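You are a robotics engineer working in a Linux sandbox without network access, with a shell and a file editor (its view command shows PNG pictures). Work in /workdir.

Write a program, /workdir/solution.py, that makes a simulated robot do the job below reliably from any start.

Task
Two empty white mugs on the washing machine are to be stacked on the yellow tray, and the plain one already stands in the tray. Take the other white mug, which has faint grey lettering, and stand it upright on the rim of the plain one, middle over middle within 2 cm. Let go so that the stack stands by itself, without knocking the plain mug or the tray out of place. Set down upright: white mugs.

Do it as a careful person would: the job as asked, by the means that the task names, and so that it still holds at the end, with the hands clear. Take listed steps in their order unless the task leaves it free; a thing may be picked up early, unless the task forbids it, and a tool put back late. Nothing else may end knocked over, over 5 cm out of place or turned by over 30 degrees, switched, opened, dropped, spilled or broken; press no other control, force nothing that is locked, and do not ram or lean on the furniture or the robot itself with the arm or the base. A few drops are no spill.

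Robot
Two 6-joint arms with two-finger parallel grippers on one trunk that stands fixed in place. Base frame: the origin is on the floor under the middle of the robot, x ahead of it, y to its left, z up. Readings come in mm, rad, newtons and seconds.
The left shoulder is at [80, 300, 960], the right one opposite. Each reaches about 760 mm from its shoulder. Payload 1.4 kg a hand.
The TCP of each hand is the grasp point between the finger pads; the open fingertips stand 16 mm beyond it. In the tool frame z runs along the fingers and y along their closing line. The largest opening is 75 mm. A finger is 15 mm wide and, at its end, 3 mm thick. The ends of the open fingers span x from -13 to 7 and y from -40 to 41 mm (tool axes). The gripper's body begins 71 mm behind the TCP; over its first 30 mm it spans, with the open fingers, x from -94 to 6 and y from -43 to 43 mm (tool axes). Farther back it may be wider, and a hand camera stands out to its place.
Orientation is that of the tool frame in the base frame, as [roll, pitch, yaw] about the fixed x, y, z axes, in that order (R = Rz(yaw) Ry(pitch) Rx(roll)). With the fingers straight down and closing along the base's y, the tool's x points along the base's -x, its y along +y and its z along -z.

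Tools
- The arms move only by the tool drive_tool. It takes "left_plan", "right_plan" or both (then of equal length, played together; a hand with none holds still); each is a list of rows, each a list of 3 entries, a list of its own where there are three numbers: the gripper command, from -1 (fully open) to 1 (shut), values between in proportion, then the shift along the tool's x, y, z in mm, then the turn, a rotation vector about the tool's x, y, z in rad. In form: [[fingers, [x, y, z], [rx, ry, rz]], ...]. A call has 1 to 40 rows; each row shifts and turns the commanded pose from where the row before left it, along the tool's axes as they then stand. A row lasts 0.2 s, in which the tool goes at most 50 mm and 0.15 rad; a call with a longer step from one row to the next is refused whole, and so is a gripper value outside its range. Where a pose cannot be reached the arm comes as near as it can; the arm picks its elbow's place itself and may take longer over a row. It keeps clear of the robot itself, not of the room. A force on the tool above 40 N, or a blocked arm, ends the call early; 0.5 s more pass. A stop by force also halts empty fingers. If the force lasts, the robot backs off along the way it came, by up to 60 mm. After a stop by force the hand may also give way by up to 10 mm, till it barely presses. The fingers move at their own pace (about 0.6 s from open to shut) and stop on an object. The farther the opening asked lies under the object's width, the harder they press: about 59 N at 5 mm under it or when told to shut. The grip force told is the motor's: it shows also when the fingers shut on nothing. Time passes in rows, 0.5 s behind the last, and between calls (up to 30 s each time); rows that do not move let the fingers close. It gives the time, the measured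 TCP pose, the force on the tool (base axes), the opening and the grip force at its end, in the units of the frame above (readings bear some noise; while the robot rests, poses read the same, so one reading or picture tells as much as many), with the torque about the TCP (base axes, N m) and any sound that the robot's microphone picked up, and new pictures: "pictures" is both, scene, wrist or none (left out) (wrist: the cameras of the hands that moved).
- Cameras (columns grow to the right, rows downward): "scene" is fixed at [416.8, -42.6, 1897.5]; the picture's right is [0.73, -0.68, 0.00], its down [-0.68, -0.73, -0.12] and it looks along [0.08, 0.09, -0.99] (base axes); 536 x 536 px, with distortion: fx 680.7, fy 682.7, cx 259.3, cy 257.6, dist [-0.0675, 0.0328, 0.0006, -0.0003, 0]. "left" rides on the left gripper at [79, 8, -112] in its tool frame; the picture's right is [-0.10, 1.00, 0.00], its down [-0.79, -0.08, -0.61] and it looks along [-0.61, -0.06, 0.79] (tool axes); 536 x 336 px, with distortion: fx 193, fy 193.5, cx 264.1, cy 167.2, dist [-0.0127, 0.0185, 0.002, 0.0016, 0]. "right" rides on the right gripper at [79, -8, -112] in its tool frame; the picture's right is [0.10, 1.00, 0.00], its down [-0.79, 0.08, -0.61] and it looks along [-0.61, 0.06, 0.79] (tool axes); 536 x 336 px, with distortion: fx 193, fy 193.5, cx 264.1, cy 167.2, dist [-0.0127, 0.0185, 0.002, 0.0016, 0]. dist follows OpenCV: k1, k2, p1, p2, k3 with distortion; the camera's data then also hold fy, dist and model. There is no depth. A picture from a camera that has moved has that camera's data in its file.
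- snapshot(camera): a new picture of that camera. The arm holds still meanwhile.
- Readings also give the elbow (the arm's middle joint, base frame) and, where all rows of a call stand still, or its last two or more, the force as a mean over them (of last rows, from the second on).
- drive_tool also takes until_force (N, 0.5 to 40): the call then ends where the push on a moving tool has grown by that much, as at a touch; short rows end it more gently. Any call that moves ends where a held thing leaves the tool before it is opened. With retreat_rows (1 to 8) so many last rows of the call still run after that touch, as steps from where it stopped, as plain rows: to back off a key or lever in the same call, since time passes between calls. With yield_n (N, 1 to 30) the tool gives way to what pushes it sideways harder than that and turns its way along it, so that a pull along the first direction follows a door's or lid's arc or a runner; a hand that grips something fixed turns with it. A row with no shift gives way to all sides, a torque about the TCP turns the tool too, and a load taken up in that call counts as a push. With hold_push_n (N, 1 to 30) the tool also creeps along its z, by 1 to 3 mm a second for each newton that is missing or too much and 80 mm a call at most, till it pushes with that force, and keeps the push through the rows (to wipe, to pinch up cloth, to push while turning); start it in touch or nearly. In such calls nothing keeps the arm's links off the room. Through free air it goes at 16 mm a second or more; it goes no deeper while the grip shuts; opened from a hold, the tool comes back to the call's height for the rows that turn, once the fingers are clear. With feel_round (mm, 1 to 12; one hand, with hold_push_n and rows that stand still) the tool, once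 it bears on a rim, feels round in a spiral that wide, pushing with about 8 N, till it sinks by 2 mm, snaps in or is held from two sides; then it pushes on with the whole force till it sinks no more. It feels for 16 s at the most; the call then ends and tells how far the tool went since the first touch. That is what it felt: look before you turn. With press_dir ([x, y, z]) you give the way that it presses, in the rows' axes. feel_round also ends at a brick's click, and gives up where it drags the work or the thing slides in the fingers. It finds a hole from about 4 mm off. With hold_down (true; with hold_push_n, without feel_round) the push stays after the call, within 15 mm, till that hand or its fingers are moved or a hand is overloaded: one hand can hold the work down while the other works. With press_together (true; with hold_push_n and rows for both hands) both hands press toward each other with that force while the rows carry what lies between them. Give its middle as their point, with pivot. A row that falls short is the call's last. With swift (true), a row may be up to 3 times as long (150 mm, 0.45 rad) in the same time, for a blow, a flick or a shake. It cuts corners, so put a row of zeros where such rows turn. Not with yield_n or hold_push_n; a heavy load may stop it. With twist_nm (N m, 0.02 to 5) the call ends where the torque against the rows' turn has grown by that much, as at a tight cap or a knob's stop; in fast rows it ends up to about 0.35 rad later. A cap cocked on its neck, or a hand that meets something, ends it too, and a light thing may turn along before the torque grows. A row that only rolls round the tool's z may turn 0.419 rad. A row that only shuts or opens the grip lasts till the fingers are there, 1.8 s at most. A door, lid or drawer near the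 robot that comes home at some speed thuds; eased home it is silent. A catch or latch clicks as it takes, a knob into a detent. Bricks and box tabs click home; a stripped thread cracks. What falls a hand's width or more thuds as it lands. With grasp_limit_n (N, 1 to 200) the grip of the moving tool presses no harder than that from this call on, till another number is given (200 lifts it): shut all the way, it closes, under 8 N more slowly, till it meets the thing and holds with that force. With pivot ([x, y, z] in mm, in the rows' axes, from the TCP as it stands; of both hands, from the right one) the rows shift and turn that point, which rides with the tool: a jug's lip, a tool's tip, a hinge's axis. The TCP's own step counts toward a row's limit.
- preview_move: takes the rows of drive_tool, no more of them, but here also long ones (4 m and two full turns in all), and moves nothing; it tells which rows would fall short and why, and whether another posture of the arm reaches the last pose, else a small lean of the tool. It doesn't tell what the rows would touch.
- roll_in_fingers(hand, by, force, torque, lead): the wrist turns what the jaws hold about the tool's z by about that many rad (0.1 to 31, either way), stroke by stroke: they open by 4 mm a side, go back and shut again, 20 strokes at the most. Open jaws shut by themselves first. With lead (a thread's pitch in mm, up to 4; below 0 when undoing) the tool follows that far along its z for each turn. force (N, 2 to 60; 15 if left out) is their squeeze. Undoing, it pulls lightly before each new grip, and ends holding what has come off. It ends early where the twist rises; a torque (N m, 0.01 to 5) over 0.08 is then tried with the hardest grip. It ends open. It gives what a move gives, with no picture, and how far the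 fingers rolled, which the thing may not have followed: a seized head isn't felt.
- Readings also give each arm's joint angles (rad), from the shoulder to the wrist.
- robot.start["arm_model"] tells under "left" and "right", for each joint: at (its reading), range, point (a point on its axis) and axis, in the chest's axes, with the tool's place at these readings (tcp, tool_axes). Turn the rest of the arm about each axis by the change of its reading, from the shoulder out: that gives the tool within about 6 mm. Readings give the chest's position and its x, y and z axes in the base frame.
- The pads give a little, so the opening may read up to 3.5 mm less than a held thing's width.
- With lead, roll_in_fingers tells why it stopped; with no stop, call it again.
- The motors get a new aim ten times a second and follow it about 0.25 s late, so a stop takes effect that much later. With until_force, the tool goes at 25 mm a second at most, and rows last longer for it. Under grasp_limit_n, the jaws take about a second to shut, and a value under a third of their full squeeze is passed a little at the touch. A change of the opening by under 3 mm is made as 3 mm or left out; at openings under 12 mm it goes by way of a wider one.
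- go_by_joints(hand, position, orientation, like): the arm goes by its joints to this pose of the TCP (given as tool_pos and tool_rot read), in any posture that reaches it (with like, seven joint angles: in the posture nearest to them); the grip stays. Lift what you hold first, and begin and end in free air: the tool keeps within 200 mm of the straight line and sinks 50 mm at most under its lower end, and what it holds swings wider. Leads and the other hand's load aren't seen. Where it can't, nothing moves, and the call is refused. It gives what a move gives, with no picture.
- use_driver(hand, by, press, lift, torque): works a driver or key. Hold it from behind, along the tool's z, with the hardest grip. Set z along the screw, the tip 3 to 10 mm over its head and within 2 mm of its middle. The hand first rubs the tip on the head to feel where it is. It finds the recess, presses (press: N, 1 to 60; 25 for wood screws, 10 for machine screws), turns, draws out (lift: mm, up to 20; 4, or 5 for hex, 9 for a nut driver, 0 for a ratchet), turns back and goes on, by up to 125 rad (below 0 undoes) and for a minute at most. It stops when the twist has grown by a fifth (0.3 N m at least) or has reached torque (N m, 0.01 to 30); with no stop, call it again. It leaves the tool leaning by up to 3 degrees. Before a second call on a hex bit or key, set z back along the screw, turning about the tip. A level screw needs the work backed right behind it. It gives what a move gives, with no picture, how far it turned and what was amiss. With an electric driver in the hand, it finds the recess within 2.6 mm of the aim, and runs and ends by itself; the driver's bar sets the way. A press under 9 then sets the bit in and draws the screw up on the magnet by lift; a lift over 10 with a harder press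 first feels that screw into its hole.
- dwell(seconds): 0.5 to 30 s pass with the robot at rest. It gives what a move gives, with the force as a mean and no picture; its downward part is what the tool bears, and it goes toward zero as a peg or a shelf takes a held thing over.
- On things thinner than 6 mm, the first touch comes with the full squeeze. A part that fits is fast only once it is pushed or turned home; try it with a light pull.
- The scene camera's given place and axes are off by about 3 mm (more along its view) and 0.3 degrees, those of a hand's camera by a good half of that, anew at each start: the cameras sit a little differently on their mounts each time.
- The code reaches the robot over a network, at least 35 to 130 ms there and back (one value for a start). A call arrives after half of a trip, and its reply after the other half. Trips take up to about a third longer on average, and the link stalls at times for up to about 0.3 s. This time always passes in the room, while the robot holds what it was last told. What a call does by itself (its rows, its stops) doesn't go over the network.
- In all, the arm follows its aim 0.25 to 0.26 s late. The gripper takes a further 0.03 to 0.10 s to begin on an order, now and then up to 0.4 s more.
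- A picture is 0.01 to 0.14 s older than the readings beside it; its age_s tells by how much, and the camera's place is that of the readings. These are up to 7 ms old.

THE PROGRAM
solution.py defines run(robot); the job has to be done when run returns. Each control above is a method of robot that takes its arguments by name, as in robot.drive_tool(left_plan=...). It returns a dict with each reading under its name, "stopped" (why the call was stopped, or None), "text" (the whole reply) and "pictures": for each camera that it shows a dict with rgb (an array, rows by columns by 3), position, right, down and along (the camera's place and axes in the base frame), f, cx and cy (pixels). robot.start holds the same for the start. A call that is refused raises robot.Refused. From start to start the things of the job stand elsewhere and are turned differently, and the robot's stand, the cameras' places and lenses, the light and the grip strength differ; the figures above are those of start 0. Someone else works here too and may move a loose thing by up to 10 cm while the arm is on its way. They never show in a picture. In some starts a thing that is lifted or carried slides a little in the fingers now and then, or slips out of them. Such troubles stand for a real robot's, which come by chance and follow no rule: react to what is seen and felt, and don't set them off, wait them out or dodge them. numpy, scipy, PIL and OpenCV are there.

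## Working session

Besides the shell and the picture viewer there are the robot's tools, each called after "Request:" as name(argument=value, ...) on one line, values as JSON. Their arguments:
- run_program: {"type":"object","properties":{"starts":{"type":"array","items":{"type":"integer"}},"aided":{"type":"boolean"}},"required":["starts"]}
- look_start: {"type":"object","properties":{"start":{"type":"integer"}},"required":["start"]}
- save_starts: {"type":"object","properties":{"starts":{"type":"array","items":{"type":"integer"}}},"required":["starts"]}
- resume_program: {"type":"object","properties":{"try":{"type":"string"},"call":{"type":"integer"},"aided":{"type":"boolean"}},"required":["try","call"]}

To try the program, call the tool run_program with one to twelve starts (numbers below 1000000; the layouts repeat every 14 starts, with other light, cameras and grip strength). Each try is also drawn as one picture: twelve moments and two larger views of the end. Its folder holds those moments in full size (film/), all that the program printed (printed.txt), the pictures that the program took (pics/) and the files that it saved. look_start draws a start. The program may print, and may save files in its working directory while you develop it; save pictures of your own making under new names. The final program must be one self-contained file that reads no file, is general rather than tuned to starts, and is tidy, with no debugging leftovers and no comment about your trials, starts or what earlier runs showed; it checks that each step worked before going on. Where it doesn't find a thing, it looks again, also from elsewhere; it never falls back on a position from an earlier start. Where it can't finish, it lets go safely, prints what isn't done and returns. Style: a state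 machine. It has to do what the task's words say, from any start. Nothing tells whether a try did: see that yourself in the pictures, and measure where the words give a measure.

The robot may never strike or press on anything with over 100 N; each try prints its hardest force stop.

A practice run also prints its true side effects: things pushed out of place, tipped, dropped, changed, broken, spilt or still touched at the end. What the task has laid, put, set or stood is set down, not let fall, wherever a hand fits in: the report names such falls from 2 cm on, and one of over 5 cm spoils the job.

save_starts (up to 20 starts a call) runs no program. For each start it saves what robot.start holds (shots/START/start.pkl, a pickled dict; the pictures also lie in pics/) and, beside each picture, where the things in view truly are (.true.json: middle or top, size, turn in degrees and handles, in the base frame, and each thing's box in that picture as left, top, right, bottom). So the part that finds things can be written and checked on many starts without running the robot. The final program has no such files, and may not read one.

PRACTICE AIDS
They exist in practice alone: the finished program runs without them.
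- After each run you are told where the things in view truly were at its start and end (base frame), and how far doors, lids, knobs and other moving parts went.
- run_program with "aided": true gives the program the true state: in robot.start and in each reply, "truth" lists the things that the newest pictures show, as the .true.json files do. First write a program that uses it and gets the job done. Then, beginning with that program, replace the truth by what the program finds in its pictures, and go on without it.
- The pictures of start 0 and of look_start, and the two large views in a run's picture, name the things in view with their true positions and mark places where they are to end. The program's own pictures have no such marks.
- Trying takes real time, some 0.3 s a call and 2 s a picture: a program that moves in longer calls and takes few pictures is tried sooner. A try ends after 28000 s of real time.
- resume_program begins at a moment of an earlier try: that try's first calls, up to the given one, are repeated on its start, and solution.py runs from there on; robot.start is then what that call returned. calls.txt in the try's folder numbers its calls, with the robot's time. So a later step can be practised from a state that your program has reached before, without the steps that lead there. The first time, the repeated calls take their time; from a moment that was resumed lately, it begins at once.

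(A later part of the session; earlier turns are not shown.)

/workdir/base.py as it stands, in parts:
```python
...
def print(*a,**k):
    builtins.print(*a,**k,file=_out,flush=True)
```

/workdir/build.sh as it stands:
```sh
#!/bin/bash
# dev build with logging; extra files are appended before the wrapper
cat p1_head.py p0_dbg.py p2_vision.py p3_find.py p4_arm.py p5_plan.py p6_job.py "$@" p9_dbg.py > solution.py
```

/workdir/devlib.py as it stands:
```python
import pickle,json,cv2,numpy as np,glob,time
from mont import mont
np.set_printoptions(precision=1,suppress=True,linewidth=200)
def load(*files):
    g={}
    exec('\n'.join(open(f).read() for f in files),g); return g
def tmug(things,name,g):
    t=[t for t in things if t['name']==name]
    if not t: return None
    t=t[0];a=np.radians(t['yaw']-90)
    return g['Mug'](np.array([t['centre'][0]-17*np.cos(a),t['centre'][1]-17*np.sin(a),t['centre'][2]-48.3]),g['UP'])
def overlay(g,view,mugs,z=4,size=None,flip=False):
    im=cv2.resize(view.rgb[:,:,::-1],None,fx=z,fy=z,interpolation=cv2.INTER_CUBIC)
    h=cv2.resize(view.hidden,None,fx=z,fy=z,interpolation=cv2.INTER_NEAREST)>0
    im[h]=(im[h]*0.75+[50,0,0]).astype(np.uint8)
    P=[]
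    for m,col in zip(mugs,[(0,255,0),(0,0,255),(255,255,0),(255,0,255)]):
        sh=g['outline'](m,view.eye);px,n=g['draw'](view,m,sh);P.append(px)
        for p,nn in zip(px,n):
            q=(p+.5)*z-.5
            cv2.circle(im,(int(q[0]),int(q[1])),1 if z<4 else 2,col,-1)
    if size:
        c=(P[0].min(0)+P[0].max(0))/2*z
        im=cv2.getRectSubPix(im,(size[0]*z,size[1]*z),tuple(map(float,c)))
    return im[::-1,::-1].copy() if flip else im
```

Request:
run_program(starts=[42,43,44,45,46,47,48,49,50,51,52,53], aided=false)

```text
start 42: the program ran to its end; ended at 149 s after 89 calls; force stops 0; side effects: none; picture: runs/019_start42/film.png
truly, at the start (base frame, mm): wrapped mug blank middle [582.0, -97.0, 898.0], turned 90.0 degrees; plain mug middle [617.0, 130.0, 902.0], turned 90.0 degrees; washing machine start button middle [434.0, -205.0, 760.0], slid to -0.0 (shut 0.0, open 2.0); washing machine soap drawer middle [517.0, 236.0, 770.0], slid to 0.0 (shut 0.0, open 200.0); tumble dryer start button middle [414.0, 435.0, 760.0], slid to -0.0 (shut 0.0, open 2.0); washing machine power button middle [434.0, -100.0, 760.0], slid to -0.0 (shut 0.0, open 2.0); finished work tray middle [600.0, 130.0, 865.0], turned -180.0 degrees; washing machine program dial middle [426.0, 55.0, 776.0], turned to -0.0 degrees (shut 0.0, open 315.0); tumble dryer power button middle [414.0, 540.0, 760.0], slid to -0.0 (shut 0.0, open 2.0); lint roller middle [570.0, 600.0, 876.0], turned 100.0 degrees; fabric softener middle [810.0, 170.0, 981.0], turned -100.0 degrees
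truly, at the end (base frame, mm): wrapped mug blank middle [618.0, 135.0, 999.0], turned 107.0 degrees; plain mug middle [617.0, 130.0, 902.0], turned 90.0 degrees; washing machine start button middle [434.0, -205.0, 760.0], slid to -0.0 (shut 0.0, open 2.0); washing machine soap drawer middle [517.0, 236.0, 770.0], slid to 0.0 (shut 0.0, open 200.0); washing machine power button middle [434.0, -100.0, 760.0], slid to -0.0 (shut 0.0, open 2.0); washing machine program dial middle [426.0, 55.0, 776.0], turned to -0.0 degrees (shut 0.0, open 315.0); finished work tray middle [600.0, 130.0, 865.0], turned -180.0 degrees
truly, parts that move: washing machine start button slides from 0 (shut) to 2 (open) mm: -0 at the start, -0 to -0 on the way, -0 at the end; washing machine soap drawer slides from 0 (shut) to 200 (open) mm: 0 at the start, 0 to 0 on the way, 0 at the end; tumble dryer start button slides from 0 (shut) to 2 (open) mm: -0 at the start, -0 to -0 on the way, -0 at the end; washing machine power button slides from 0 (shut) to 2 (open) mm: -0 at the start, -0 to -0 on the way, -0 at the end; washing machine program dial turns from 0 (shut) to 315 (open) degrees: -0 at the start, -0 to -0 on the way, -0 at the end; tumble dryer power button slides from 0 (shut) to 2 (open) mm: -0 at the start, -0 to -0 on the way, -0 at the end
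Setback: the mug was lost from its place as the fingers came down
Setback: the mug was lost from its place as the fingers came down
Setback: the mug was lost from its place as the fingers came down
Setback: the mug was lost from its place as the fingers came down
Setback: the mug was lost from its place as the fingers came down
Done: the mug stands on the plain one, 1 mm from its middle.

start 43: the program ran to its end; ended at 94 s after 80 calls; force stops 0; side effects: none; picture: runs/019_start43/film.png
truly, at the start (base frame, mm): wrapped mug blank middle [484.0, -225.0, 898.0], turned 90.0 degrees; plain mug middle [517.0, 80.0, 902.0], turned 90.0 degrees; washing machine start button middle [334.0, -255.0, 760.0], slid to -0.0 (shut 0.0, open 2.0); washing machine soap drawer middle [417.0, 186.0, 770.0], slid to 0.0 (shut 0.0, open 200.0); tumble dryer start button middle [314.0, 385.0, 760.0], slid to -0.0 (shut 0.0, open 2.0); washing machine power button middle [334.0, -150.0, 760.0], slid to -0.0 (shut 0.0, open 2.0); finished work tray middle [500.0, 80.0, 865.0], turned -180.0 degrees; lint roller middle [470.0, 550.0, 876.0], turned 100.0 degrees; washing machine program dial middle [326.0, 5.0, 776.0], turned to -0.0 degrees (shut 0.0, open 315.0); fabric softener middle [710.0, 120.0, 981.0], turned -100.0 degrees; lid middle [710.0, 120.0, 1098.0], turned -100.0 degrees; laundry detergent middle [690.0, -120.0, 991.0], turned -90.0 degrees
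truly, at the end (base frame, mm): wrapped mug blank middle [518.0, 80.0, 999.0], turned 90.0 degrees; plain mug middle [517.0, 80.0, 902.0], turned 90.0 degrees; tumble dryer start button middle [314.0, 385.0, 760.0], slid to -0.0 (shut 0.0, open 2.0); washing machine start button middle [334.0, -255.0, 760.0], slid to -0.0 (shut 0.0, open 2.0); washing machine soap drawer middle [417.0, 186.0, 770.0], slid to 0.0 (shut 0.0, open 200.0); washing machine power button middle [334.0, -150.0, 760.0], slid to -0.0 (shut 0.0, open 2.0); finished work tray middle [500.0, 80.0, 865.0], turned -180.0 degrees; washing machine program dial middle [326.0, 5.0, 776.0], turned to -0.0 degrees (shut 0.0, open 315.0); laundry detergent middle [690.0, -120.0, 991.0], turned -90.0 degrees; lid middle [690.0, -120.0, 1116.0], turned -90.0 degrees
truly, parts that move: washing machine start button slides from 0 (shut) to 2 (open) mm: -0 at the start, -0 to -0 on the way, -0 at the end; washing machine soap drawer slides from 0 (shut) to 200 (open) mm: 0 at the start, 0 to 0 on the way, 0 at the end; tumble dryer start button slides from 0 (shut) to 2 (open) mm: -0 at the start, -0 to -0 on the way, -0 at the end; washing machine power button slides from 0 (shut) to 2 (open) mm: -0 at the start, -0 to -0 on the way, -0 at the end; washing machine program dial turns from 0 (shut) to 315 (open) degrees: -0 at the start, -0 to -0 on the way, -0 at the end
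Done: the mug stands on the plain one, 1 mm from its middle.

start 44: the program ran to its end; ended at 100 s after 76 calls; force stops 0; side effects: none; picture: runs/019_start44/film.png
truly, at the start (base frame, mm): wrapped mug blank middle [562.0, -200.0, 898.0], turned 90.0 degrees; plain mug middle [517.0, 130.0, 902.0], turned 90.0 degrees; washing machine soap drawer middle [417.0, 236.0, 770.0], slid to 0.0 (shut 0.0, open 200.0); washing machine start button middle [334.0, -205.0, 760.0], slid to -0.0 (shut 0.0, open 2.0); finished work tray middle [500.0, 130.0, 865.0], turned -180.0 degrees; washing machine power button middle [334.0, -100.0, 760.0], slid to -0.0 (shut 0.0, open 2.0); washing machine program dial middle [326.0, 55.0, 776.0], turned to -0.0 degrees (shut 0.0, open 315.0); lint roller middle [470.0, 600.0, 876.0], turned 100.0 degrees; fabric softener middle [710.0, 170.0, 981.0], turned -100.0 degrees; laundry detergent middle [690.0, -70.0, 991.0], turned -90.0 degrees; lid middle [710.0, 170.0, 1098.0], turned -100.0 degrees; lid middle [690.0, -70.0, 1116.0], turned -90.0 degrees
truly, at the end (base frame, mm): wrapped mug blank middle [510.0, 144.0, 999.0], turned 150.0 degrees; plain mug middle [517.0, 130.0, 902.0], turned 90.0 degrees; washing machine soap drawer middle [417.0, 236.0, 770.0], slid to 0.0 (shut 0.0, open 200.0); washing machine start button middle [334.0, -205.0, 760.0], slid to -0.0 (shut 0.0, open 2.0); finished work tray middle [500.0, 130.0, 865.0], turned 180.0 degrees; washing machine power button middle [334.0, -100.0, 760.0], slid to -0.0 (shut 0.0, open 2.0); washing machine program dial middle [326.0, 55.0, 776.0], turned to -0.0 degrees (shut 0.0, open 315.0); fabric softener middle [710.0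, 170.0, 981.0], turned -100.0 degrees; lid middle [710.0, 170.0, 1098.0], turned -100.0 degrees
truly, parts that move: washing machine soap drawer slides from 0 (shut) to 200 (open) mm: 0 at the start, 0 to 0 on the way, 0 at the end; washing machine start button slides from 0 (shut) to 2 (open) mm: -0 at the start, -0 to -0 on the way, -0 at the end; washing machine power button slides from 0 (shut) to 2 (open) mm: -0 at the start, -0 to -0 on the way, -0 at the end; washing machine program dial turns from 0 (shut) to 315 (open) degrees: -0 at the start, -0 to -0 on the way, -0 at the end
Setback: the hand's camera did not find the mug where it had been seen
Done: the mug stands on the plain one, 1 mm from its middle.

start 45: the program ran to its end; ended at 62 s after 48 calls; force stops 0; side effects: none; picture: runs/019_start45/film.png
truly, at the start (base frame, mm): wrapped mug blank middle [591.0, -67.0, 898.0], turned 90.0 degrees; plain mug middle [567.0, 130.0, 902.0], turned 90.0 degrees; washing machine soap drawer middle [467.0, 236.0, 770.0], slid to 0.0 (shut 0.0, open 200.0); washing machine start button middle [384.0, -205.0, 760.0], slid to -0.0 (shut 0.0, open 2.0); tumble dryer start button middle [364.0, 435.0, 760.0], slid to -0.0 (shut 0.0, open 2.0); finished work tray middle [550.0, 130.0, 865.0], turned -180.0 degrees; washing machine power button middle [384.0, -100.0, 760.0], slid to -0.0 (shut 0.0, open 2.0); washing machine program dial middle [376.0, 55.0, 776.0], turned to -0.0 degrees (shut 0.0, open 315.0); tumble dryer power button middle [364.0, 540.0, 760.0], slid to -0.0 (shut 0.0, open 2.0); lint roller middle [520.0, 600.0, 876.0], turned 100.0 degrees; fabric softener middle [760.0, 170.0, 981.0], turned -100.0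 degrees; laundry detergent middle [740.0, -70.0, 991.0], turned -90.0 degrees; lid middle [760.0, 170.0, 1098.0], turned -100.0 degrees
truly, at the end (base frame, mm): wrapped mug blank middle [565.0, 138.0, 999.0], turned 117.0 degrees; plain mug middle [567.0, 130.0, 902.0], turned 90.0 degrees; washing machine start button middle [384.0, -205.0, 760.0], slid to -0.0 (shut 0.0, open 2.0); washing machine soap drawer middle [467.0, 236.0, 770.0], slid to 0.0 (shut 0.0, open 200.0); washing machine power button middle [384.0, -100.0, 760.0], slid to -0.0 (shut 0.0, open 2.0); finished work tray middle [550.0, 130.0, 865.0], turned 180.0 degrees; washing machine program dial middle [376.0, 55.0, 776.0], turned to -0.0 degrees (shut 0.0, open 315.0); lint roller middle [520.0, 600.0, 876.0], turned 100.0 degrees
truly, parts that move: washing machine soap drawer slides from 0 (shut) to 200 (open) mm: 0 at the start, 0 to 0 on the way, 0 at the end; washing machine start button slides from 0 (shut) to 2 (open) mm: -0 at the start, -0 to -0 on the way, -0 at the end; tumble dryer start button slides from 0 (shut) to 2 (open) mm: -0 at the start, -0 to -0 on the way, -0 at the end; washing machine power button slides from 0 (shut) to 2 (open) mm: -0 at the start, -0 to -0 on the way, -0 at the end; washing machine program dial turns from 0 (shut) to 315 (open) degrees: -0 at the start, -0 to -0 on the way, -0 at the end; tumble dryer power button slides from 0 (shut) to 2 (open) mm: -0 at the start, -0 to -0 on the way, -0 at the end
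Setback: the hand's camera did not find the mug where it had been seen
Done: the mug stands on the plain one, 0 mm from its middle.

start 46: the program ran to its end; ended at 51 s after 42 calls; force stops 0; side effects: none; picture: runs/019_start46/film.png
truly, at the start (base frame, mm): wrapped mug blank middle [399.0, -141.0, 898.0], turned 90.0 degrees; plain mug middle [517.0, 130.0, 902.0], turned 90.0 degrees; washing machine soap drawer middle [417.0, 236.0, 770.0], slid to 0.0 (shut 0.0, open 200.0); washing machine start button middle [334.0, -205.0, 760.0], slid to -0.0 (shut 0.0, open 2.0); tumble dryer start button middle [314.0, 435.0, 760.0], slid to -0.0 (shut 0.0, open 2.0); finished work tray middle [500.0, 130.0, 865.0], turned -180.0 degrees; washing machine power button middle [334.0, -100.0, 760.0], slid to -0.0 (shut 0.0, open 2.0); washing machine program dial middle [326.0, 55.0, 776.0], turned to -0.0 degrees (shut 0.0, open 315.0); lint roller middle [470.0, 600.0, 876.0], turned 100.0 degrees; fabric softener middle [710.0, 170.0, 981.0], turned -100.0 degrees; laundry detergent middle [690.0, -70.0, 991.0], turned -90.0 degrees; lid middle [710.0, 170.0, 1098.0], turned -100.0 degrees; lid middle [690.0, -70.0, 1116.0], turned -90.0 degrees
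truly, at the end (base frame, mm): wrapped mug blank middle [516.0, 132.0, 999.0], turned 107.0 degrees; plain mug middle [517.0, 130.0, 902.0], turned 90.0 degrees; tumble dryer start button middle [314.0, 435.0, 760.0], slid to -0.0 (shut 0.0, open 2.0); washing machine soap drawer middle [417.0, 236.0, 770.0], slid to 0.0 (shut 0.0, open 200.0); washing machine start button middle [334.0, -205.0, 760.0], slid to -0.0 (shut 0.0, open 2.0); finished work tray middle [500.0, 130.0, 865.0], turned -180.0 degrees; washing machine power button middle [334.0, -100.0, 760.0], slid to -0.0 (shut 0.0, open 2.0); washing machine program dial middle [326.0, 55.0, 776.0], turned to -0.0 degrees (shut 0.0, open 315.0); lint roller middle [470.0, 600.0, 876.0], turned 100.0 degrees; fabric softener middle [710.0, 170.0, 981.0], turned -100.0 degrees; lid middle [710.0, 170.0, 1098.0], turned -100.0 degrees
truly, parts that move: washing machine soap drawer slides from 0 (shut) to 200 (open) mm: 0 at the start, 0 to 0 on the way, 0 at the end; washing machine start button slides from 0 (shut) to 2 (open) mm: -0 at the start, -0 to -0 on the way, -0 at the end; tumble dryer start button slides from 0 (shut) to 2 (open) mm: -0 at the start, -0 to -0 on the way, -0 at the end; washing machine power button slides from 0 (shut) to 2 (open) mm: -0 at the start, -0 to -0 on the way, -0 at the end; washing machine program dial turns from 0 (shut) to 315 (open) degrees: -0 at the start, -0 to -0 on the way, -0 at the end
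Done: the mug stands on the plain one, 4 mm from its middle.

start 47: the program ran to its end; ended at 51 s after 39 calls; force stops 0; side effects: none; picture: runs/019_start47/film.png
truly, at the start (base frame, mm): wrapped mug blank middle [480.0, -152.0, 898.0], turned 90.0 degrees; plain mug middle [517.0, 130.0, 902.0], turned 90.0 degrees; washing machine soap drawer middle [417.0, 236.0, 770.0], slid to 0.0 (shut 0.0, open 200.0); washing machine start button middle [334.0, -205.0, 760.0], slid to -0.0 (shut 0.0, open 2.0); finished work tray middle [500.0, 130.0, 865.0], turned -180.0 degrees; washing machine power button middle [334.0, -100.0, 760.0], slid to -0.0 (shut 0.0, open 2.0); washing machine program dial middle [326.0, 55.0, 776.0], turned to -0.0 degrees (shut 0.0, open 315.0); fabric softener middle [710.0, 170.0, 981.0], turned -100.0 degrees; lint roller middle [470.0, 600.0, 876.0], turned 100.0 degrees; laundry detergent middle [690.0, -70.0, 991.0], turned -90.0 degrees; lid middle [710.0, 170.0, 1098.0], turned -100.0 degrees; lid middle [690.0, -70.0, 1116.0], turned -90.0 degrees
truly, at the end (base frame, mm): wrapped mug blank middle [517.0, 127.0, 999.0], turned 82.0 degrees; plain mug middle [517.0, 130.0, 902.0], turned 90.0 degrees; washing machine start button middle [334.0, -205.0, 760.0], slid to -0.0 (shut 0.0, open 2.0); washing machine soap drawer middle [417.0, 236.0, 770.0], slid to 0.0 (shut 0.0, open 200.0); finished work tray middle [500.0, 130.0, 865.0], turned -180.0 degrees; washing machine power button middle [334.0, -100.0, 760.0], slid to -0.0 (shut 0.0, open 2.0); washing machine program dial middle [326.0, 55.0, 776.0], turned to -0.0 degrees (shut 0.0, open 315.0); fabric softener middle [710.0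, 170.0, 981.0], turned -100.0 degrees; lid middle [710.0, 170.0, 1098.0], turned -100.0 degrees
truly, parts that move: washing machine soap drawer slides from 0 (shut) to 200 (open) mm: 0 at the start, 0 to 0 on the way, 0 at the end; washing machine start button slides from 0 (shut) to 2 (open) mm: -0 at the start, -0 to -0 on the way, -0 at the end; washing machine power button slides from 0 (shut) to 2 (open) mm: -0 at the start, -0 to -0 on the way, -0 at the end; washing machine program dial turns from 0 (shut) to 315 (open) degrees: -0 at the start, -0 to -0 on the way, -0 at the end; tumble dryer start button slides from 0 (shut) to 2 (open) mm: -0 at the start, -0 to -0 on the way, -0 at the end
Done: the mug stands on the plain one, 1 mm from its middle.

start 48: the program ran to its end; ended at 105 s after 80 calls; force stops 0; side effects: none; picture: runs/019_start48/film.png
truly, at the start (base frame, mm): wrapped mug blank middle [535.0, -192.0, 898.0], turned 90.0 degrees; plain mug middle [517.0, 130.0, 902.0], turned 90.0 degrees; washing machine soap drawer middle [417.0, 236.0, 770.0], slid to 0.0 (shut 0.0, open 200.0); washing machine start button middle [334.0, -205.0, 760.0], slid to -0.0 (shut 0.0, open 2.0); finished work tray middle [500.0, 130.0, 865.0], turned -180.0 degrees; tumble dryer start button middle [314.0, 435.0, 760.0], slid to -0.0 (shut 0.0, open 2.0); washing machine power button middle [334.0, -100.0, 760.0], slid to -0.0 (shut 0.0, open 2.0); washing machine program dial middle [326.0, 55.0, 776.0], turned to -0.0 degrees (shut 0.0, open 315.0); lint roller middle [470.0, 600.0, 876.0], turned 100.0 degrees; fabric softener middle [710.0, 170.0, 981.0], turned -100.0 degrees; laundry detergent middle [690.0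, -70.0, 991.0], turned -90.0 degrees; lid middle [710.0, 170.0, 1098.0], turned -100.0 degrees; lid middle [690.0, -70.0, 1116.0], turned -90.0 degrees
truly, at the end (base frame, mm): wrapped mug blank middle [512.0, 138.0, 999.0], turned 121.0 degrees; plain mug middle [517.0, 130.0, 902.0], turned 90.0 degrees; tumble dryer start button middle [314.0, 435.0, 760.0], slid to -0.0 (shut 0.0, open 2.0); washing machine start button middle [334.0, -205.0, 760.0], slid to -0.0 (shut 0.0, open 2.0); washing machine soap drawer middle [417.0, 236.0, 770.0], slid to 0.0 (shut 0.0, open 200.0); finished work tray middle [500.0, 130.0, 865.0], turned -180.0 degrees; washing machine power button middle [334.0, -100.0, 760.0], slid to -0.0 (shut 0.0, open 2.0); washing machine program dial middle [326.0, 55.0, 776.0], turned to -0.0 degrees (shut 0.0, open 315.0); lint roller middle [470.0, 600.0, 876.0], turned 100.0 degrees; fabric softener middle [710.0, 170.0, 981.0], turned -100.0 degrees; lid middle [710.0, 170.0, 1098.0], turned -100.0 degrees
truly, parts that move: washing machine soap drawer slides from 0 (shut) to 200 (open) mm: 0 at the start, 0 to 0 on the way, 0 at the end; washing machine start button slides from 0 (shut) to 2 (open) mm: -0 at the start, -0 to -0 on the way, -0 at the end; tumble dryer start button slides from 0 (shut) to 2 (open) mm: -0 at the start, -0 to -0 on the way, -0 at the end; washing machine power button slides from 0 (shut) to 2 (open) mm: -0 at the start, -0 to -0 on the way, -0 at the end; washing machine program dial turns from 0 (shut) to 315 (open) degrees: -0 at the start, -0 to -0 on the way, -0 at the end
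Done: the mug stands on the plain one, 2 mm from its middle.

start 49: the program ran to its end; ended at 53 s after 46 calls; force stops 0; side effects: none; picture: runs/019_start49/film.png
truly, at the start (base frame, mm): wrapped mug blank middle [380.0, -169.0, 898.0], turned 90.0 degrees; plain mug middle [517.0, 80.0, 902.0], turned 90.0 degrees; washing machine start button middle [334.0, -255.0, 760.0], slid to -0.0 (shut 0.0, open 2.0); washing machine soap drawer middle [417.0, 186.0, 770.0], slid to 0.0 (shut 0.0, open 200.0); tumble dryer start button middle [314.0, 385.0, 760.0], slid to -0.0 (shut 0.0, open 2.0); washing machine power button middle [334.0, -150.0, 760.0], slid to -0.0 (shut 0.0, open 2.0); finished work tray middle [500.0, 80.0, 865.0], turned -180.0 degrees; lint roller middle [470.0, 550.0, 876.0], turned 100.0 degrees; washing machine program dial middle [326.0, 5.0, 776.0], turned to -0.0 degrees (shut 0.0, open 315.0); laundry detergent middle [690.0, -120.0, 991.0], turned -90.0 degrees; fabric softener middle [710.0, 120.0, 981.0], turned -100.0 degrees; lid middle [690.0, -120.0, 1116.0], turned -90.0 degrees; lid middle [710.0, 120.0, 1098.0], turned -100.0 degrees
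truly, at the end (base frame, mm): wrapped mug blank middle [518.0, 86.0, 999.0], turned 104.0 degrees; plain mug middle [517.0, 80.0, 902.0], turned 90.0 degrees; washing machine start button middle [334.0, -255.0, 760.0], slid to -0.0 (shut 0.0, open 2.0); tumble dryer start button middle [314.0, 385.0, 760.0], slid to -0.0 (shut 0.0, open 2.0); washing machine soap drawer middle [417.0, 186.0, 770.0], slid to 0.0 (shut 0.0, open 200.0); washing machine power button middle [334.0, -150.0, 760.0], slid to -0.0 (shut 0.0, open 2.0); finished work tray middle [500.0, 80.0, 865.0], turned -180.0 degrees; washing machine program dial middle [326.0, 5.0, 776.0], turned to -0.0 degrees (shut 0.0, open 315.0); laundry detergent middle [690.0, -120.0, 991.0], turned -90.0 degrees
truly, parts that move: washing machine start button slides from 0 (shut) to 2 (open) mm: -0 at the start, -0 to -0 on the way, -0 at the end; washing machine soap drawer slides from 0 (shut) to 200 (open) mm: 0 at the start, 0 to 0 on the way, 0 at the end; tumble dryer start button slides from 0 (shut) to 2 (open) mm: -0 at the start, -0 to -0 on the way, -0 at the end; washing machine power button slides from 0 (shut) to 2 (open) mm: -0 at the start, -0 to -0 on the way, -0 at the end; washing machine program dial turns from 0 (shut) to 315 (open) degrees: -0 at the start, -0 to -0 on the way, -0 at the end
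Done: the mug stands on the plain one, 2 mm from its middle.

start 50: the program ran to its end; ended at 61 s after 48 calls; force stops 0; side effects: none; picture: runs/019_start50/film.png
truly, at the start (base frame, mm): wrapped mug blank middle [546.0, -137.0, 898.0], turned 90.0 degrees; plain mug middle [567.0, 80.0, 902.0], turned 90.0 degrees; washing machine start button middle [384.0, -255.0, 760.0], slid to -0.0 (shut 0.0, open 2.0); tumble dryer start button middle [364.0, 385.0, 760.0], slid to -0.0 (shut 0.0, open 2.0); washing machine soap drawer middle [467.0, 186.0, 770.0], slid to 0.0 (shut 0.0, open 200.0); washing machine power button middle [384.0, -150.0, 760.0], slid to -0.0 (shut 0.0, open 2.0); tumble dryer power button middle [364.0, 490.0, 760.0], slid to -0.0 (shut 0.0, open 2.0); finished work tray middle [550.0, 80.0, 865.0], turned -180.0 degrees; washing machine program dial middle [376.0, 5.0, 776.0], turned to -0.0 degrees (shut 0.0, open 315.0); lint roller middle [520.0, 550.0, 876.0], turned 100.0 degrees; laundry detergent middle [740.0, -120.0, 991.0], turned -90.0 degrees; fabric softener middle [760.0, 120.0, 981.0], turned -100.0 degrees
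truly, at the end (base frame, mm): wrapped mug blank middle [566.0, 84.0, 999.0], turned 100.0 degrees; plain mug middle [567.0, 80.0, 902.0], turned 90.0 degrees; tumble dryer start button middle [364.0, 385.0, 760.0], slid to -0.0 (shut 0.0, open 2.0); washing machine start button middle [384.0, -255.0, 760.0], slid to -0.0 (shut 0.0, open 2.0); washing machine power button middle [384.0, -150.0, 760.0], slid to -0.0 (shut 0.0, open 2.0); washing machine soap drawer middle [467.0, 186.0, 770.0], slid to 0.0 (shut 0.0, open 200.0); lint roller middle [520.0, 550.0, 876.0], turned 100.0 degrees; finished work tray middle [550.0, 80.0, 865.0], turned -180.0 degrees; washing machine program dial middle [376.0, 5.0, 776.0], turned to -0.0 degrees (shut 0.0, open 315.0)
truly, parts that move: washing machine start button slides from 0 (shut) to 2 (open) mm: -0 at the start, -0 to -0 on the way, -0 at the end; tumble dryer start button slides from 0 (shut) to 2 (open) mm: -0 at the start, -0 to -0 on the way, -0 at the end; washing machine soap drawer slides from 0 (shut) to 200 (open) mm: 0 at the start, 0 to 0 on the way, 0 at the end; washing machine power button slides from 0 (shut) to 2 (open) mm: -0 at the start, -0 to -0 on the way, -0 at the end; tumble dryer power button slides from 0 (shut) to 2 (open) mm: -0 at the start, -0 to -0 on the way, -0 at the end; washing machine program dial turns from 0 (shut) to 315 (open) degrees: -0 at the start, -0 to -0 on the way, -0 at the end
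Done: the mug stands on the plain one, 2 mm from its middle.

start 51: the program ran to its end; ended at 86 s after 66 calls; force stops 0; side effects: none; picture: runs/019_start51/film.png
truly, at the start (base frame, mm): wrapped mug blank middle [542.0, -67.0, 898.0], turned 90.0 degrees; plain mug middle [517.0, 130.0, 902.0], turned 90.0 degrees; washing machine soap drawer middle [417.0, 236.0, 770.0], slid to 0.0 (shut 0.0, open 200.0); washing machine start button middle [334.0, -205.0, 760.0], slid to -0.0 (shut 0.0, open 2.0); finished work tray middle [500.0, 130.0, 865.0], turned -180.0 degrees; washing machine power button middle [334.0, -100.0, 760.0], slid to -0.0 (shut 0.0, open 2.0); washing machine program dial middle [326.0, 55.0, 776.0], turned to -0.0 degrees (shut 0.0, open 315.0); lint roller middle [470.0, 600.0, 876.0], turned 100.0 degrees; fabric softener middle [710.0, 170.0, 981.0], turned -100.0 degrees; laundry detergent middle [690.0, -70.0, 991.0], turned -90.0 degrees; lid middle [710.0, 170.0, 1098.0], turned -100.0 degrees; lid middle [690.0, -70.0, 1116.0], turned -90.0 degrees
truly, at the end (base frame, mm): wrapped mug blank middle [517.0, 130.0, 999.0], turned 93.0 degrees; plain mug middle [517.0, 130.0, 902.0], turned 90.0 degrees; washing machine start button middle [334.0, -205.0, 760.0], slid to -0.0 (shut 0.0, open 2.0); washing machine soap drawer middle [417.0, 236.0, 770.0], slid to 0.0 (shut 0.0, open 200.0); finished work tray middle [500.0, 130.0, 865.0], turned -180.0 degrees; washing machine power button middle [334.0, -100.0, 760.0], slid to -0.0 (shut 0.0, open 2.0); washing machine program dial middle [326.0, 55.0, 776.0], turned to -0.0 degrees (shut 0.0, open 315.0); fabric softener middle [710.0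, 170.0, 981.0], turned -100.0 degrees; lid middle [710.0, 170.0, 1098.0], turned -100.0 degrees
truly, parts that move: washing machine soap drawer slides from 0 (shut) to 200 (open) mm: 0 at the start, 0 to 0 on the way, 0 at the end; washing machine start button slides from 0 (shut) to 2 (open) mm: -0 at the start, -0 to -0 on the way, -0 at the end; washing machine power button slides from 0 (shut) to 2 (open) mm: -0 at the start, -0 to -0 on the way, -0 at the end; washing machine program dial turns from 0 (shut) to 315 (open) degrees: -0 at the start, -0 to -0 on the way, -0 at the end; tumble dryer start button slides from 0 (shut) to 2 (open) mm: -0 at the start, -0 to -0 on the way, -0 at the end
Setback: the hand's camera did not find the mug where it had been seen
Setback: the arm halted (stopped in row 8 (left hand): the held thing left the tool; the commanded pose is now the measured one)
Done: the mug stands on the plain one, 0 mm from its middle.

start 52: the program ran to its end; ended at 52 s after 42 calls; force stops 0; side effects: none; picture: runs/019_start52/film.png
truly, at the start (base frame, mm): wrapped mug blank middle [464.0, -193.0, 898.0], turned 90.0 degrees; plain mug middle [567.0, 80.0, 902.0], turned 90.0 degrees; washing machine start button middle [384.0, -255.0, 760.0], slid to -0.0 (shut 0.0, open 2.0); tumble dryer start button middle [364.0, 385.0, 760.0], slid to -0.0 (shut 0.0, open 2.0); washing machine soap drawer middle [467.0, 186.0, 770.0], slid to 0.0 (shut 0.0, open 200.0); washing machine power button middle [384.0, -150.0, 760.0], slid to -0.0 (shut 0.0, open 2.0); tumble dryer power button middle [364.0, 490.0, 760.0], slid to -0.0 (shut 0.0, open 2.0); finished work tray middle [550.0, 80.0, 865.0], turned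 -180.0 degrees; lint roller middle [520.0, 550.0, 876.0], turned 100.0 degrees; washing machine program dial middle [376.0, 5.0, 776.0], turned to -0.0 degrees (shut 0.0, open 315.0); laundry detergent middle [740.0, -120.0, 991.0], turned -90.0 degrees; fabric softener middle [760.0, 120.0, 981.0], turned -100.0 degrees
truly, at the end (base frame, mm): wrapped mug blank middle [566.0, 84.0, 999.0], turned 112.0 degrees; plain mug middle [567.0, 80.0, 902.0], turned 90.0 degrees; tumble dryer start button middle [364.0, 385.0, 760.0], slid to -0.0 (shut 0.0, open 2.0); washing machine start button middle [384.0, -255.0, 760.0], slid to -0.0 (shut 0.0, open 2.0); washing machine power button middle [384.0, -150.0, 760.0], slid to -0.0 (shut 0.0, open 2.0); washing machine soap drawer middle [467.0, 186.0, 770.0], slid to 0.0 (shut 0.0, open 200.0); lint roller middle [520.0, 550.0, 876.0], turned 100.0 degrees; finished work tray middle [550.0, 80.0, 865.0], turned -180.0 degrees; tumble dryer program dial middle [356.0, 645.0, 776.0], turned to -0.0 degrees (shut 0.0, open 315.0); washing machine program dial middle [376.0, 5.0, 776.0], turned to -0.0 degrees (shut 0.0, open 315.0)
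truly, parts that move: washing machine start button slides from 0 (shut) to 2 (open) mm: -0 at the start, -0 to -0 on the way, -0 at the end; tumble dryer start button slides from 0 (shut) to 2 (open) mm: -0 at the start, -0 to -0 on the way, -0 at the end; washing machine soap drawer slides from 0 (shut) to 200 (open) mm: 0 at the start, 0 to 0 on the way, 0 at the end; washing machine power button slides from 0 (shut) to 2 (open) mm: -0 at the start, -0 to -0 on the way, -0 at the end; tumble dryer power button slides from 0 (shut) to 2 (open) mm: -0 at the start, -0 to -0 on the way, -0 at the end; washing machine program dial turns from 0 (shut) to 315 (open) degrees: -0 at the start, -0 to -0 on the way, -0 at the end; tumble dryer program dial turns from 0 (shut) to 315 (open) degrees: -0 at the start, -0 to -0 on the way, -0 at the end
Done: the mug stands on the plain one, 3 mm from its middle.

start 53: the program ran to its end; ended at 52 s after 45 calls; force stops 0; side effects: none; picture: runs/019_start53/film.png
truly, at the start (base frame, mm): wrapped mug blank middle [572.0, -87.0, 898.0], turned 90.0 degrees; plain mug middle [617.0, 180.0, 902.0], turned 90.0 degrees; washing machine soap drawer middle [517.0, 286.0, 770.0], slid to 0.0 (shut 0.0, open 200.0); washing machine start button middle [434.0, -155.0, 760.0], slid to -0.0 (shut 0.0, open 2.0); washing machine program dial middle [426.0, 105.0, 776.0], turned to -0.0 degrees (shut 0.0, open 315.0); tumble dryer start button middle [414.0, 485.0, 760.0], slid to -0.0 (shut 0.0, open 2.0); finished work tray middle [600.0, 180.0, 865.0], turned -180.0 degrees; washing machine power button middle [434.0, -50.0, 760.0], slid to -0.0 (shut 0.0, open 2.0); tumble dryer power button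 middle [414.0, 590.0, 760.0], slid to -0.0 (shut 0.0, open 2.0); lint roller middle [570.0, 650.0, 876.0], turned 100.0 degrees; fabric softener middle [810.0, 220.0, 981.0], turned -100.0 degrees
truly, at the end (base frame, mm): wrapped mug blank middle [615.0, 187.0, 999.0], turned 118.0 degrees; plain mug middle [617.0, 180.0, 902.0], turned 90.0 degrees; washing machine soap drawer middle [517.0, 286.0, 770.0], slid to 0.0 (shut 0.0, open 200.0); washing machine start button middle [434.0, -155.0, 760.0], slid to -0.0 (shut 0.0, open 2.0); washing machine program dial middle [426.0, 105.0, 776.0], turned to -0.0 degrees (shut 0.0, open 315.0); finished work tray middle [600.0, 180.0, 865.0], turned -180.0 degrees; washing machine power button middle [434.0, -50.0, 760.0], slid to -0.0 (shut 0.0, open 2.0)
truly, parts that move: washing machine soap drawer slides from 0 (shut) to 200 (open) mm: 0 at the start, 0 to 0 on the way, 0 at the end; washing machine start button slides from 0 (shut) to 2 (open) mm: -0 at the start, -0 to -0 on the way, -0 at the end; washing machine program dial turns from 0 (shut) to 315 (open) degrees: -0 at the start, -0 to -0 on the way, -0 at the end; tumble dryer start button slides from 0 (shut) to 2 (open) mm: -0 at the start, -0 to -0 on the way, -0 at the end; washing machine power button slides from 0 (shut) to 2 (open) mm: -0 at the start, -0 to -0 on the way, -0 at the end; tumble dryer power button slides from 0 (shut) to 2 (open) mm: -0 at the start, -0 to -0 on the way, -0 at the end
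Done: the mug stands on the plain one, 1 mm from its middle.
```

```bash
cd /workdir && cp solution.py bak/clean_v1.py && python3 - <<'EOF'
import numpy as np
R=[(42,618,135,107,617,130),(43,518,80,90,517,80),(44,510,144,150,517,130),(45,565,138,117,567,130),(46,516,132,107,517,130),(47,517,127,82,517,130),(48,512,138,121,517,130),(49,518,86,104,517,80),(50,566,84,100,567,80),(51,517,130,93,517,130),(52,566,84,112,567,80),(53,615,187,118,617,180)]
for s,x,y,a,px,py in R:
    a=np.radians(a-90); print(s, round(np.hypot(x-17*np.cos(a)-(px-17), y-17*np.sin(a)-py),1), 'box middles', round(np.hypot(x-px,y-py),1))
EOF
ls runs/019_start42 runs/019_start42/pics | head -80; head -c 3000 runs/019_start42/calls.txt
```

```text
42 1.7 box middles 5.1
43 1.0 box middles 1.0
44 1.7 box middles 15.7
45 0.3 box middles 8.2
46 3.0 box middles 2.2
47 0.7 box middles 3.0
48 2.7 box middles 9.4
49 2.4 box middles 6.1
50 1.3 box middles 4.1
51 0.9 box middles 0.0
52 2.4 box middles 4.1
53 1.0 box middles 7.3
runs/019_start42:
calls.txt
film
film.png
pics
printed.txt
solution.py

runs/019_start42/pics:
000_left.json
000_left.png
000_right.json
000_right.png
000_scene.json
000_scene.png
003_scene.json
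003_scene.png
006_left.json
006_left.png
008_left.json
008_left.png
011_left.json
011_left.png
015_scene.json
015_scene.png
017_left.json
017_left.png
020_left.json
020_left.png
024_left.json
024_left.png
028_scene.json
028_scene.png
030_left.json
030_left.png
033_left.json
033_left.png
039_left.json
039_left.png
043_scene.json
043_scene.png
045_left.json
045_left.png
048_left.json
048_left.png
054_left.json
054_left.png
058_scene.json
058_scene.png
060_left.json
060_left.png
063_left.json
063_left.png
065_left.json
065_left.png
069_scene.json
069_scene.png
071_left.json
071_left.png
074_left.json
074_left.png
077_left.json
077_left.png
080_left.json
080_left.png
082_left.json
082_left.png
084_left.json
084_left.png
087_left.json
087_left.png
089_left.json
089_left.png
090_scene.json
090_scene.png
092_left.json
092_left.png
093_scene.json
093_scene.png
102_left.json
1 1.8 s drive_tool
2 3.6 s drive_tool
3 3.7 s snapshot
4 9.0 s drive_tool
5 9.1 s snapshot
6 12.6 s drive_tool
7 12.7 s snapshot
8 15.0 s drive_tool
9 15.1 s snapshot
10 18.7 s drive_tool
11 22.1 s drive_tool
12 22.2 s snapshot
13 27.2 s drive_tool
14 27.3 s snapshot
15 30.9 s drive_tool
16 31.0 s snapshot
17 33.3 s drive_tool
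18 34.3 s drive_tool
19 34.5 s snapshot
20 38.0 s drive_tool
21 41.4 s drive_tool
22 41.5 s snapshot
23 46.4 s drive_tool
24 46.5 s snapshot
25 49.9 s drive_tool
26 50.0 s snapshot
27 52.2 s drive_tool
28 53.5 s drive_tool
29 54.7 s drive_tool
30 55.9 s drive_tool
31 56.0 s snapshot
32 59.8 s drive_tool
33 63.2 s drive_tool
34 63.4 s snapshot
35 68.2 s drive_tool
36 68.3 s snapshot
37 71.6 s drive_tool
38 71.8 s snapshot
39 74.0 s drive_tool
40 75.3 s drive_tool
41 76.5 s drive_tool
42 77.7 s drive_tool
43 77.8 s snapshot
44 81.6 s drive_tool
45 85.0 s drive_tool
46 85.1 s snapshot
47 89.9 s drive_tool
48 90.0 s snapshot
49 93.4 s drive_tool
50 93.5 s snapshot
51 95.8 s drive_tool
52 96.0 s snapshot
53 99.5 s drive_tool
54 102.9 s drive_tool
55 103.0 s snapshot
56 107.8 s drive_tool
57 107.9 s snapshot
58 111.2 s drive_tool
59 111.2 s snapshot
60 113.5 s drive_tool
61 114.7 s drive_tool
62 114.8 s snapshot
63 118.1 s drive_tool
64 118.2 s snapshot
65 121.4 s drive_tool
66 121.5 s snapshot
67 124.1 s drive_tool
68 124.2 s snapshot
69 127.1 s drive_tool
70 127.2 s snapshot
71 130.3 s drive_tool
72 130.4 s snapshot
73 130.9 s snapshot
74 132.8 s drive_tool
75 132.9 s snapshot
76 133.3 s snapshot
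77 134.9 s drive_tool
78 136.0 s drive_tool
79 137.0 s drive_tool
80 138.0 s drive_tool
81 139.0 s drive_tool
82 140.0 s drive_tool
83 141.1 s drive_tool
84 141.3 s snapshot
85 141.7 s snapshot
86 143.7 s drive_tool
87 145.7 s drive_tool
88 148.5 s drive_tool
89 148.6 s snapshot
```

View /workdir/runs/019_start42/film.png

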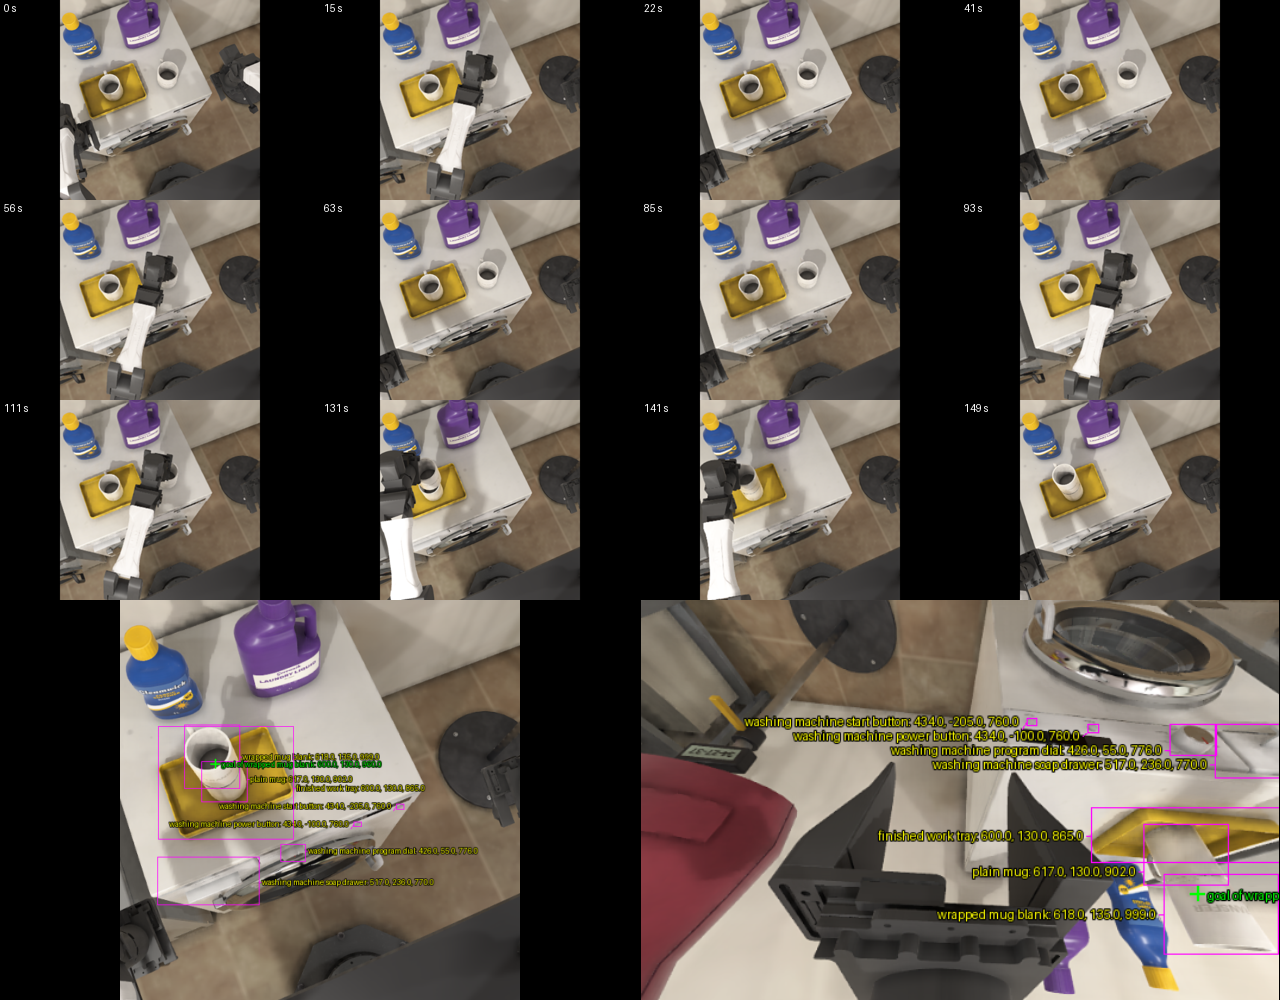

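```bash
cd /workdir && ./build.sh && cat sh.py mont.py
```

```text
# usage: sh.py rundir idx,idx,... [zoom]
import sys
from devlib import *
g=load('p1_head.py','p2_vision.py','p3_find.py');globals().update(g)
ims=[]
for a in sys.argv[1:]:
    d,ii=a.split(':');L=pickle.load(open(glob.glob('runs/'+d)[0]+'/log.pkl','rb'))
    for i in map(int,ii.split(',')):
        e=L[i];v=View(e['pic']);M=[Mug(*f[1]) for f in e['fits']]
        if e['cam']=='scene': im=overlay(g,v,M,3,(178,112)) if M else cv2.resize(overlay(g,v,M,1)[50:386],(536,336))
        else: im=overlay(g,v,M,1,None,True)
        cv2.putText(im,'%s %d %s %s'%(d,i,e['state'],' '.join('%.2f'%f[3] for f in e['fits'])),(5,20),0,.6,(0,255,0),2);ims.append(im)
mont(ims,3,'m1.png')
import sys,cv2,numpy as np
def mont(ims,n,out):
    h=max(i.shape[0] for i in ims); w=max(i.shape[1] for i in ims)
    r=(len(ims)+n-1)//n
    M=np.zeros((r*h,n*w,3),np.uint8)
    for k,i in enumerate(ims): M[k//n*h:k//n*h+i.shape[0],k%n*w:k%n*w+i.shape[1]]=i
    cv2.imwrite(out,M)
if __name__=='__main__':
    mont([cv2.imread(f) for f in sys.argv[3:]],int(sys.argv[1]),sys.argv[2])
```

Request:
run_program(starts=[42], aided=true)

```text
start 42: the program ran to its end; ended at 79 s after 58 calls; force stops 0; side effects: none; picture: runs/020_start42/film.png
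truly, at the start (base frame, mm): wrapped mug blank middle [582.0, -97.0, 898.0], turned 90.0 degrees; plain mug middle [617.0, 130.0, 902.0], turned 90.0 degrees; washing machine start button middle [434.0, -205.0, 760.0], slid to -0.0 (shut 0.0, open 2.0); washing machine soap drawer middle [517.0, 236.0, 770.0], slid to 0.0 (shut 0.0, open 200.0); tumble dryer start button middle [414.0, 435.0, 760.0], slid to -0.0 (shut 0.0, open 2.0); washing machine power button middle [434.0, -100.0, 760.0], slid to -0.0 (shut 0.0, open 2.0); finished work tray middle [600.0, 130.0, 865.0], turned -180.0 degrees; washing machine program dial middle [426.0, 55.0, 776.0], turned to -0.0 degrees (shut 0.0, open 315.0); tumble dryer power button middle [414.0, 540.0, 760.0], slid to -0.0 (shut 0.0, open 2.0); lint roller middle [570.0, 600.0, 876.0], turned 100.0 degrees; fabric softener middle [810.0, 170.0, 981.0], turned -100.0 degrees
truly, at the end (base frame, mm): wrapped mug blank middle [619.0, 135.0, 999.0], turned 106.0 degrees; plain mug middle [617.0, 130.0, 902.0], turned 90.0 degrees; washing machine start button middle [434.0, -205.0, 760.0], slid to -0.0 (shut 0.0, open 2.0); washing machine soap drawer middle [517.0, 236.0, 770.0], slid to 0.0 (shut 0.0, open 200.0); washing machine power button middle [434.0, -100.0, 760.0], slid to -0.0 (shut 0.0, open 2.0); washing machine program dial middle [426.0, 55.0, 776.0], turned to -0.0 degrees (shut 0.0, open 315.0); finished work tray middle [600.0, 130.0, 865.0], turned -180.0 degrees
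truly, parts that move: washing machine start button slides from 0 (shut) to 2 (open) mm: -0 at the start, -0 to -0 on the way, -0 at the end; washing machine soap drawer slides from 0 (shut) to 200 (open) mm: 0 at the start, 0 to 0 on the way, 0 at the end; tumble dryer start button slides from 0 (shut) to 2 (open) mm: -0 at the start, -0 to -0 on the way, -0 at the end; washing machine power button slides from 0 (shut) to 2 (open) mm: -0 at the start, -0 to -0 on the way, -0 at the end; washing machine program dial turns from 0 (shut) to 315 (open) degrees: -0 at the start, -0 to -0 on the way, -0 at the end; tumble dryer power button slides from 0 (shut) to 2 (open) mm: -0 at the start, -0 to -0 on the way, -0 at the end
Setback: the mug was lost from its place as the fingers came down
Done: the mug stands on the plain one, 3 mm from its middle.
```

```bash
cd /workdir && grep -v '   mv' runs/020_start42/out.txt | cut -c1-170 | head -60; python3 sh.py 020_start42:1,2,3,5,6,7,8,9,10
```

```text
STATE clear_view
STATE survey
   pic 0 scene  wrapp [565 -97 850] yaw 0 tilt 0 plain [600 130 854] yaw 0 tilt 0
   survey [595.1 129.  850. ] [558.7 -97.8 850. ]
STATE plan
   plan handle 0 [593.7 128.8 951. ] left 1 [ 33.  -35.  -23.7]
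STATE approach
   pic 1 left  wrapp [565 -97 850] yaw 0 tilt 0 plain [600 130 854] yaw 0 tilt 0
   fit hand9 [ 570.2 -114.4  882.2] d [ 11.5 -16.6  32.2] lean [-5.5  1.4] match 0.54 seen 0.84
STATE straddle
   pic 2 left  wrapp [565 -97 850] yaw 0 tilt 0 plain [600 130 854] yaw 0 tilt 0
   fit hand1 [ 570.  -115.   880.8] d [-0.2 -0.6 -1.4] lean [-5.7  1.9] match 0.56 seen 0.72
   straddle miss [-18.9   7.7  52.9]
   pic 3 left  wrapp [565 -97 850] yaw 0 tilt 0 plain [600 130 854] yaw 0 tilt 0
   fit hand9 [ 575.2 -135.2  880.6] d [  5.1 -20.2  -0.2] lean [-5.3  0.7] match 0.45 seen 0.84
SETBACK the mug was lost from its place as the fingers came down
STATE withdraw
STATE survey
   pic 4 scene  wrapp [565 -97 850] yaw 0 tilt 0 plain [600 130 854] yaw 0 tilt 0
   survey [595.1 129.  850. ] [558.7 -97.8 850. ]
STATE plan
   plan handle -3 [593.7 128.8 951. ] left 1 [ 33.  -35.  -23.7]
STATE approach
   pic 5 left  wrapp [565 -97 850] yaw 0 tilt 0 plain [600 130 854] yaw 0 tilt 0
   fit hand9 [ 570.4 -114.7  883.2] d [ 11.7 -17.   33.3] lean [-5.6  1.5] match 0.48 seen 0.85
STATE straddle
   pic 6 left  wrapp [565 -97 850] yaw 0 tilt 0 plain [600 130 854] yaw 0 tilt 0
   fit hand1 [ 569.3 -114.7  880.4] d [-1.1  0.1 -2.8] lean [-5.4  1.7] match 0.56 seen 0.70
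   straddle miss [-14.9   6.4  53.9]
   pic 7 left  wrapp [565 -97 850] yaw 0 tilt 0 plain [600 130 854] yaw 0 tilt 0
   fit hand9 [ 566.6 -112.   880.4] d [-2.7  2.7 -0. ] lean [-6.1  2.3] match 0.45 seen 0.73
   straddle miss [ 0.  -1.1 10.2]
   pic 8 left  wrapp [565 -97 850] yaw 0 tilt 0 plain [600 130 854] yaw 0 tilt 0
   fit hand1 [ 565.2 -110.1  879.3] d [-1.4  1.9 -1.1] lean [-5.5  0.9] match 0.52 seen 0.80
   straddle miss [0.2 0.2 0.1]
   bias [ -6.5  12.3 -29.3] [-5.5  0.9]
STATE pinch
   pic 9 left  wrapp [567 -99 851] yaw 3 tilt 1 plain [600 130 854] yaw 0 tilt 0
   fit hand1 [ 567.2 -112.9  880.6] d [ 2.1 -2.8  1.2] lean [-5.9  2.8] match 0.53 seen 0.80
   held [ -0.8 -36.2   5.9] [-0.1  0.5] depth 5.6
STATE lift
   pic 10 left  wrapp [563 -96 887] yaw 3 tilt 1 plain [600 130 854] yaw 0 tilt 0
   fit hand1 [ 563.6 -108.9  918.8] d [-0.3  0.4 -0. ] lean [-5.3  2.2] match 0.55 seen 0.80
   held [ -1.6 -36.    5.9] [-0.4  0.5] depth 5.6
STATE carry
   pic 11 left  wrapp [565 -95 1010] yaw 3 tilt 7 plain [600 130 854] yaw 0 tilt 0
   fit hand1 [ 568.6 -111.1 1043. ] d [ 0.8 -1.1  0.9] lean [-12.1   6. ] match 0.56 seen 0.83
   held [ -0.9 -36.1   6.5] [-0.8  0.7] depth 6.1
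STATE align
   pic 12 left  wrapp [601 118 975] yaw 17 tilt 2 plain [600 130 854] yaw 0 tilt 0
   fit hand5 [ 606.5  112.  1005.2] d [ 5.4 -3.8  1.2] lean [-8.2  3.1] match 0.52 seen 0.85
   held [ -1.8 -36.    6.9] [-5.1  1.5] depth 6.1
   pic 13 scene  wrapp [601 118 975] yaw 17 tilt 2 plain [600 130 854] yaw 0 tilt 0
   fit above [593.3 115.2 975.7] d [-6.6 -9.2 -0.1] lean [0.5 2.5] match 0.77 seen 0.63
   off goal [ -0.4 -13.6  24.7] bias [-13.1   3.1 -29.3]
   fit below [593.8 128.8 854. ] d [ 0.1 -0.   0. ] lean [-0.  0.] match 0.81 seen 0.29
   pic 14 left  wrapp [600 125 973] yaw 16 tilt 0 plain [600 130 854] yaw 0 tilt 0
   fit hand1 [ 606.5  122.6 1001.7] d [ 0.1 -0.1 -0.5] lean [-7.8  0.5] match 0.49 seen 0.85
   held [ -0.4 -35.9   6.5] [-4.4  1.6] depth 5.5
   pic 15 scene  wrapp [600 125 973] yaw 16 tilt 0 plain [600 130 854] yaw 0 tilt 0
```

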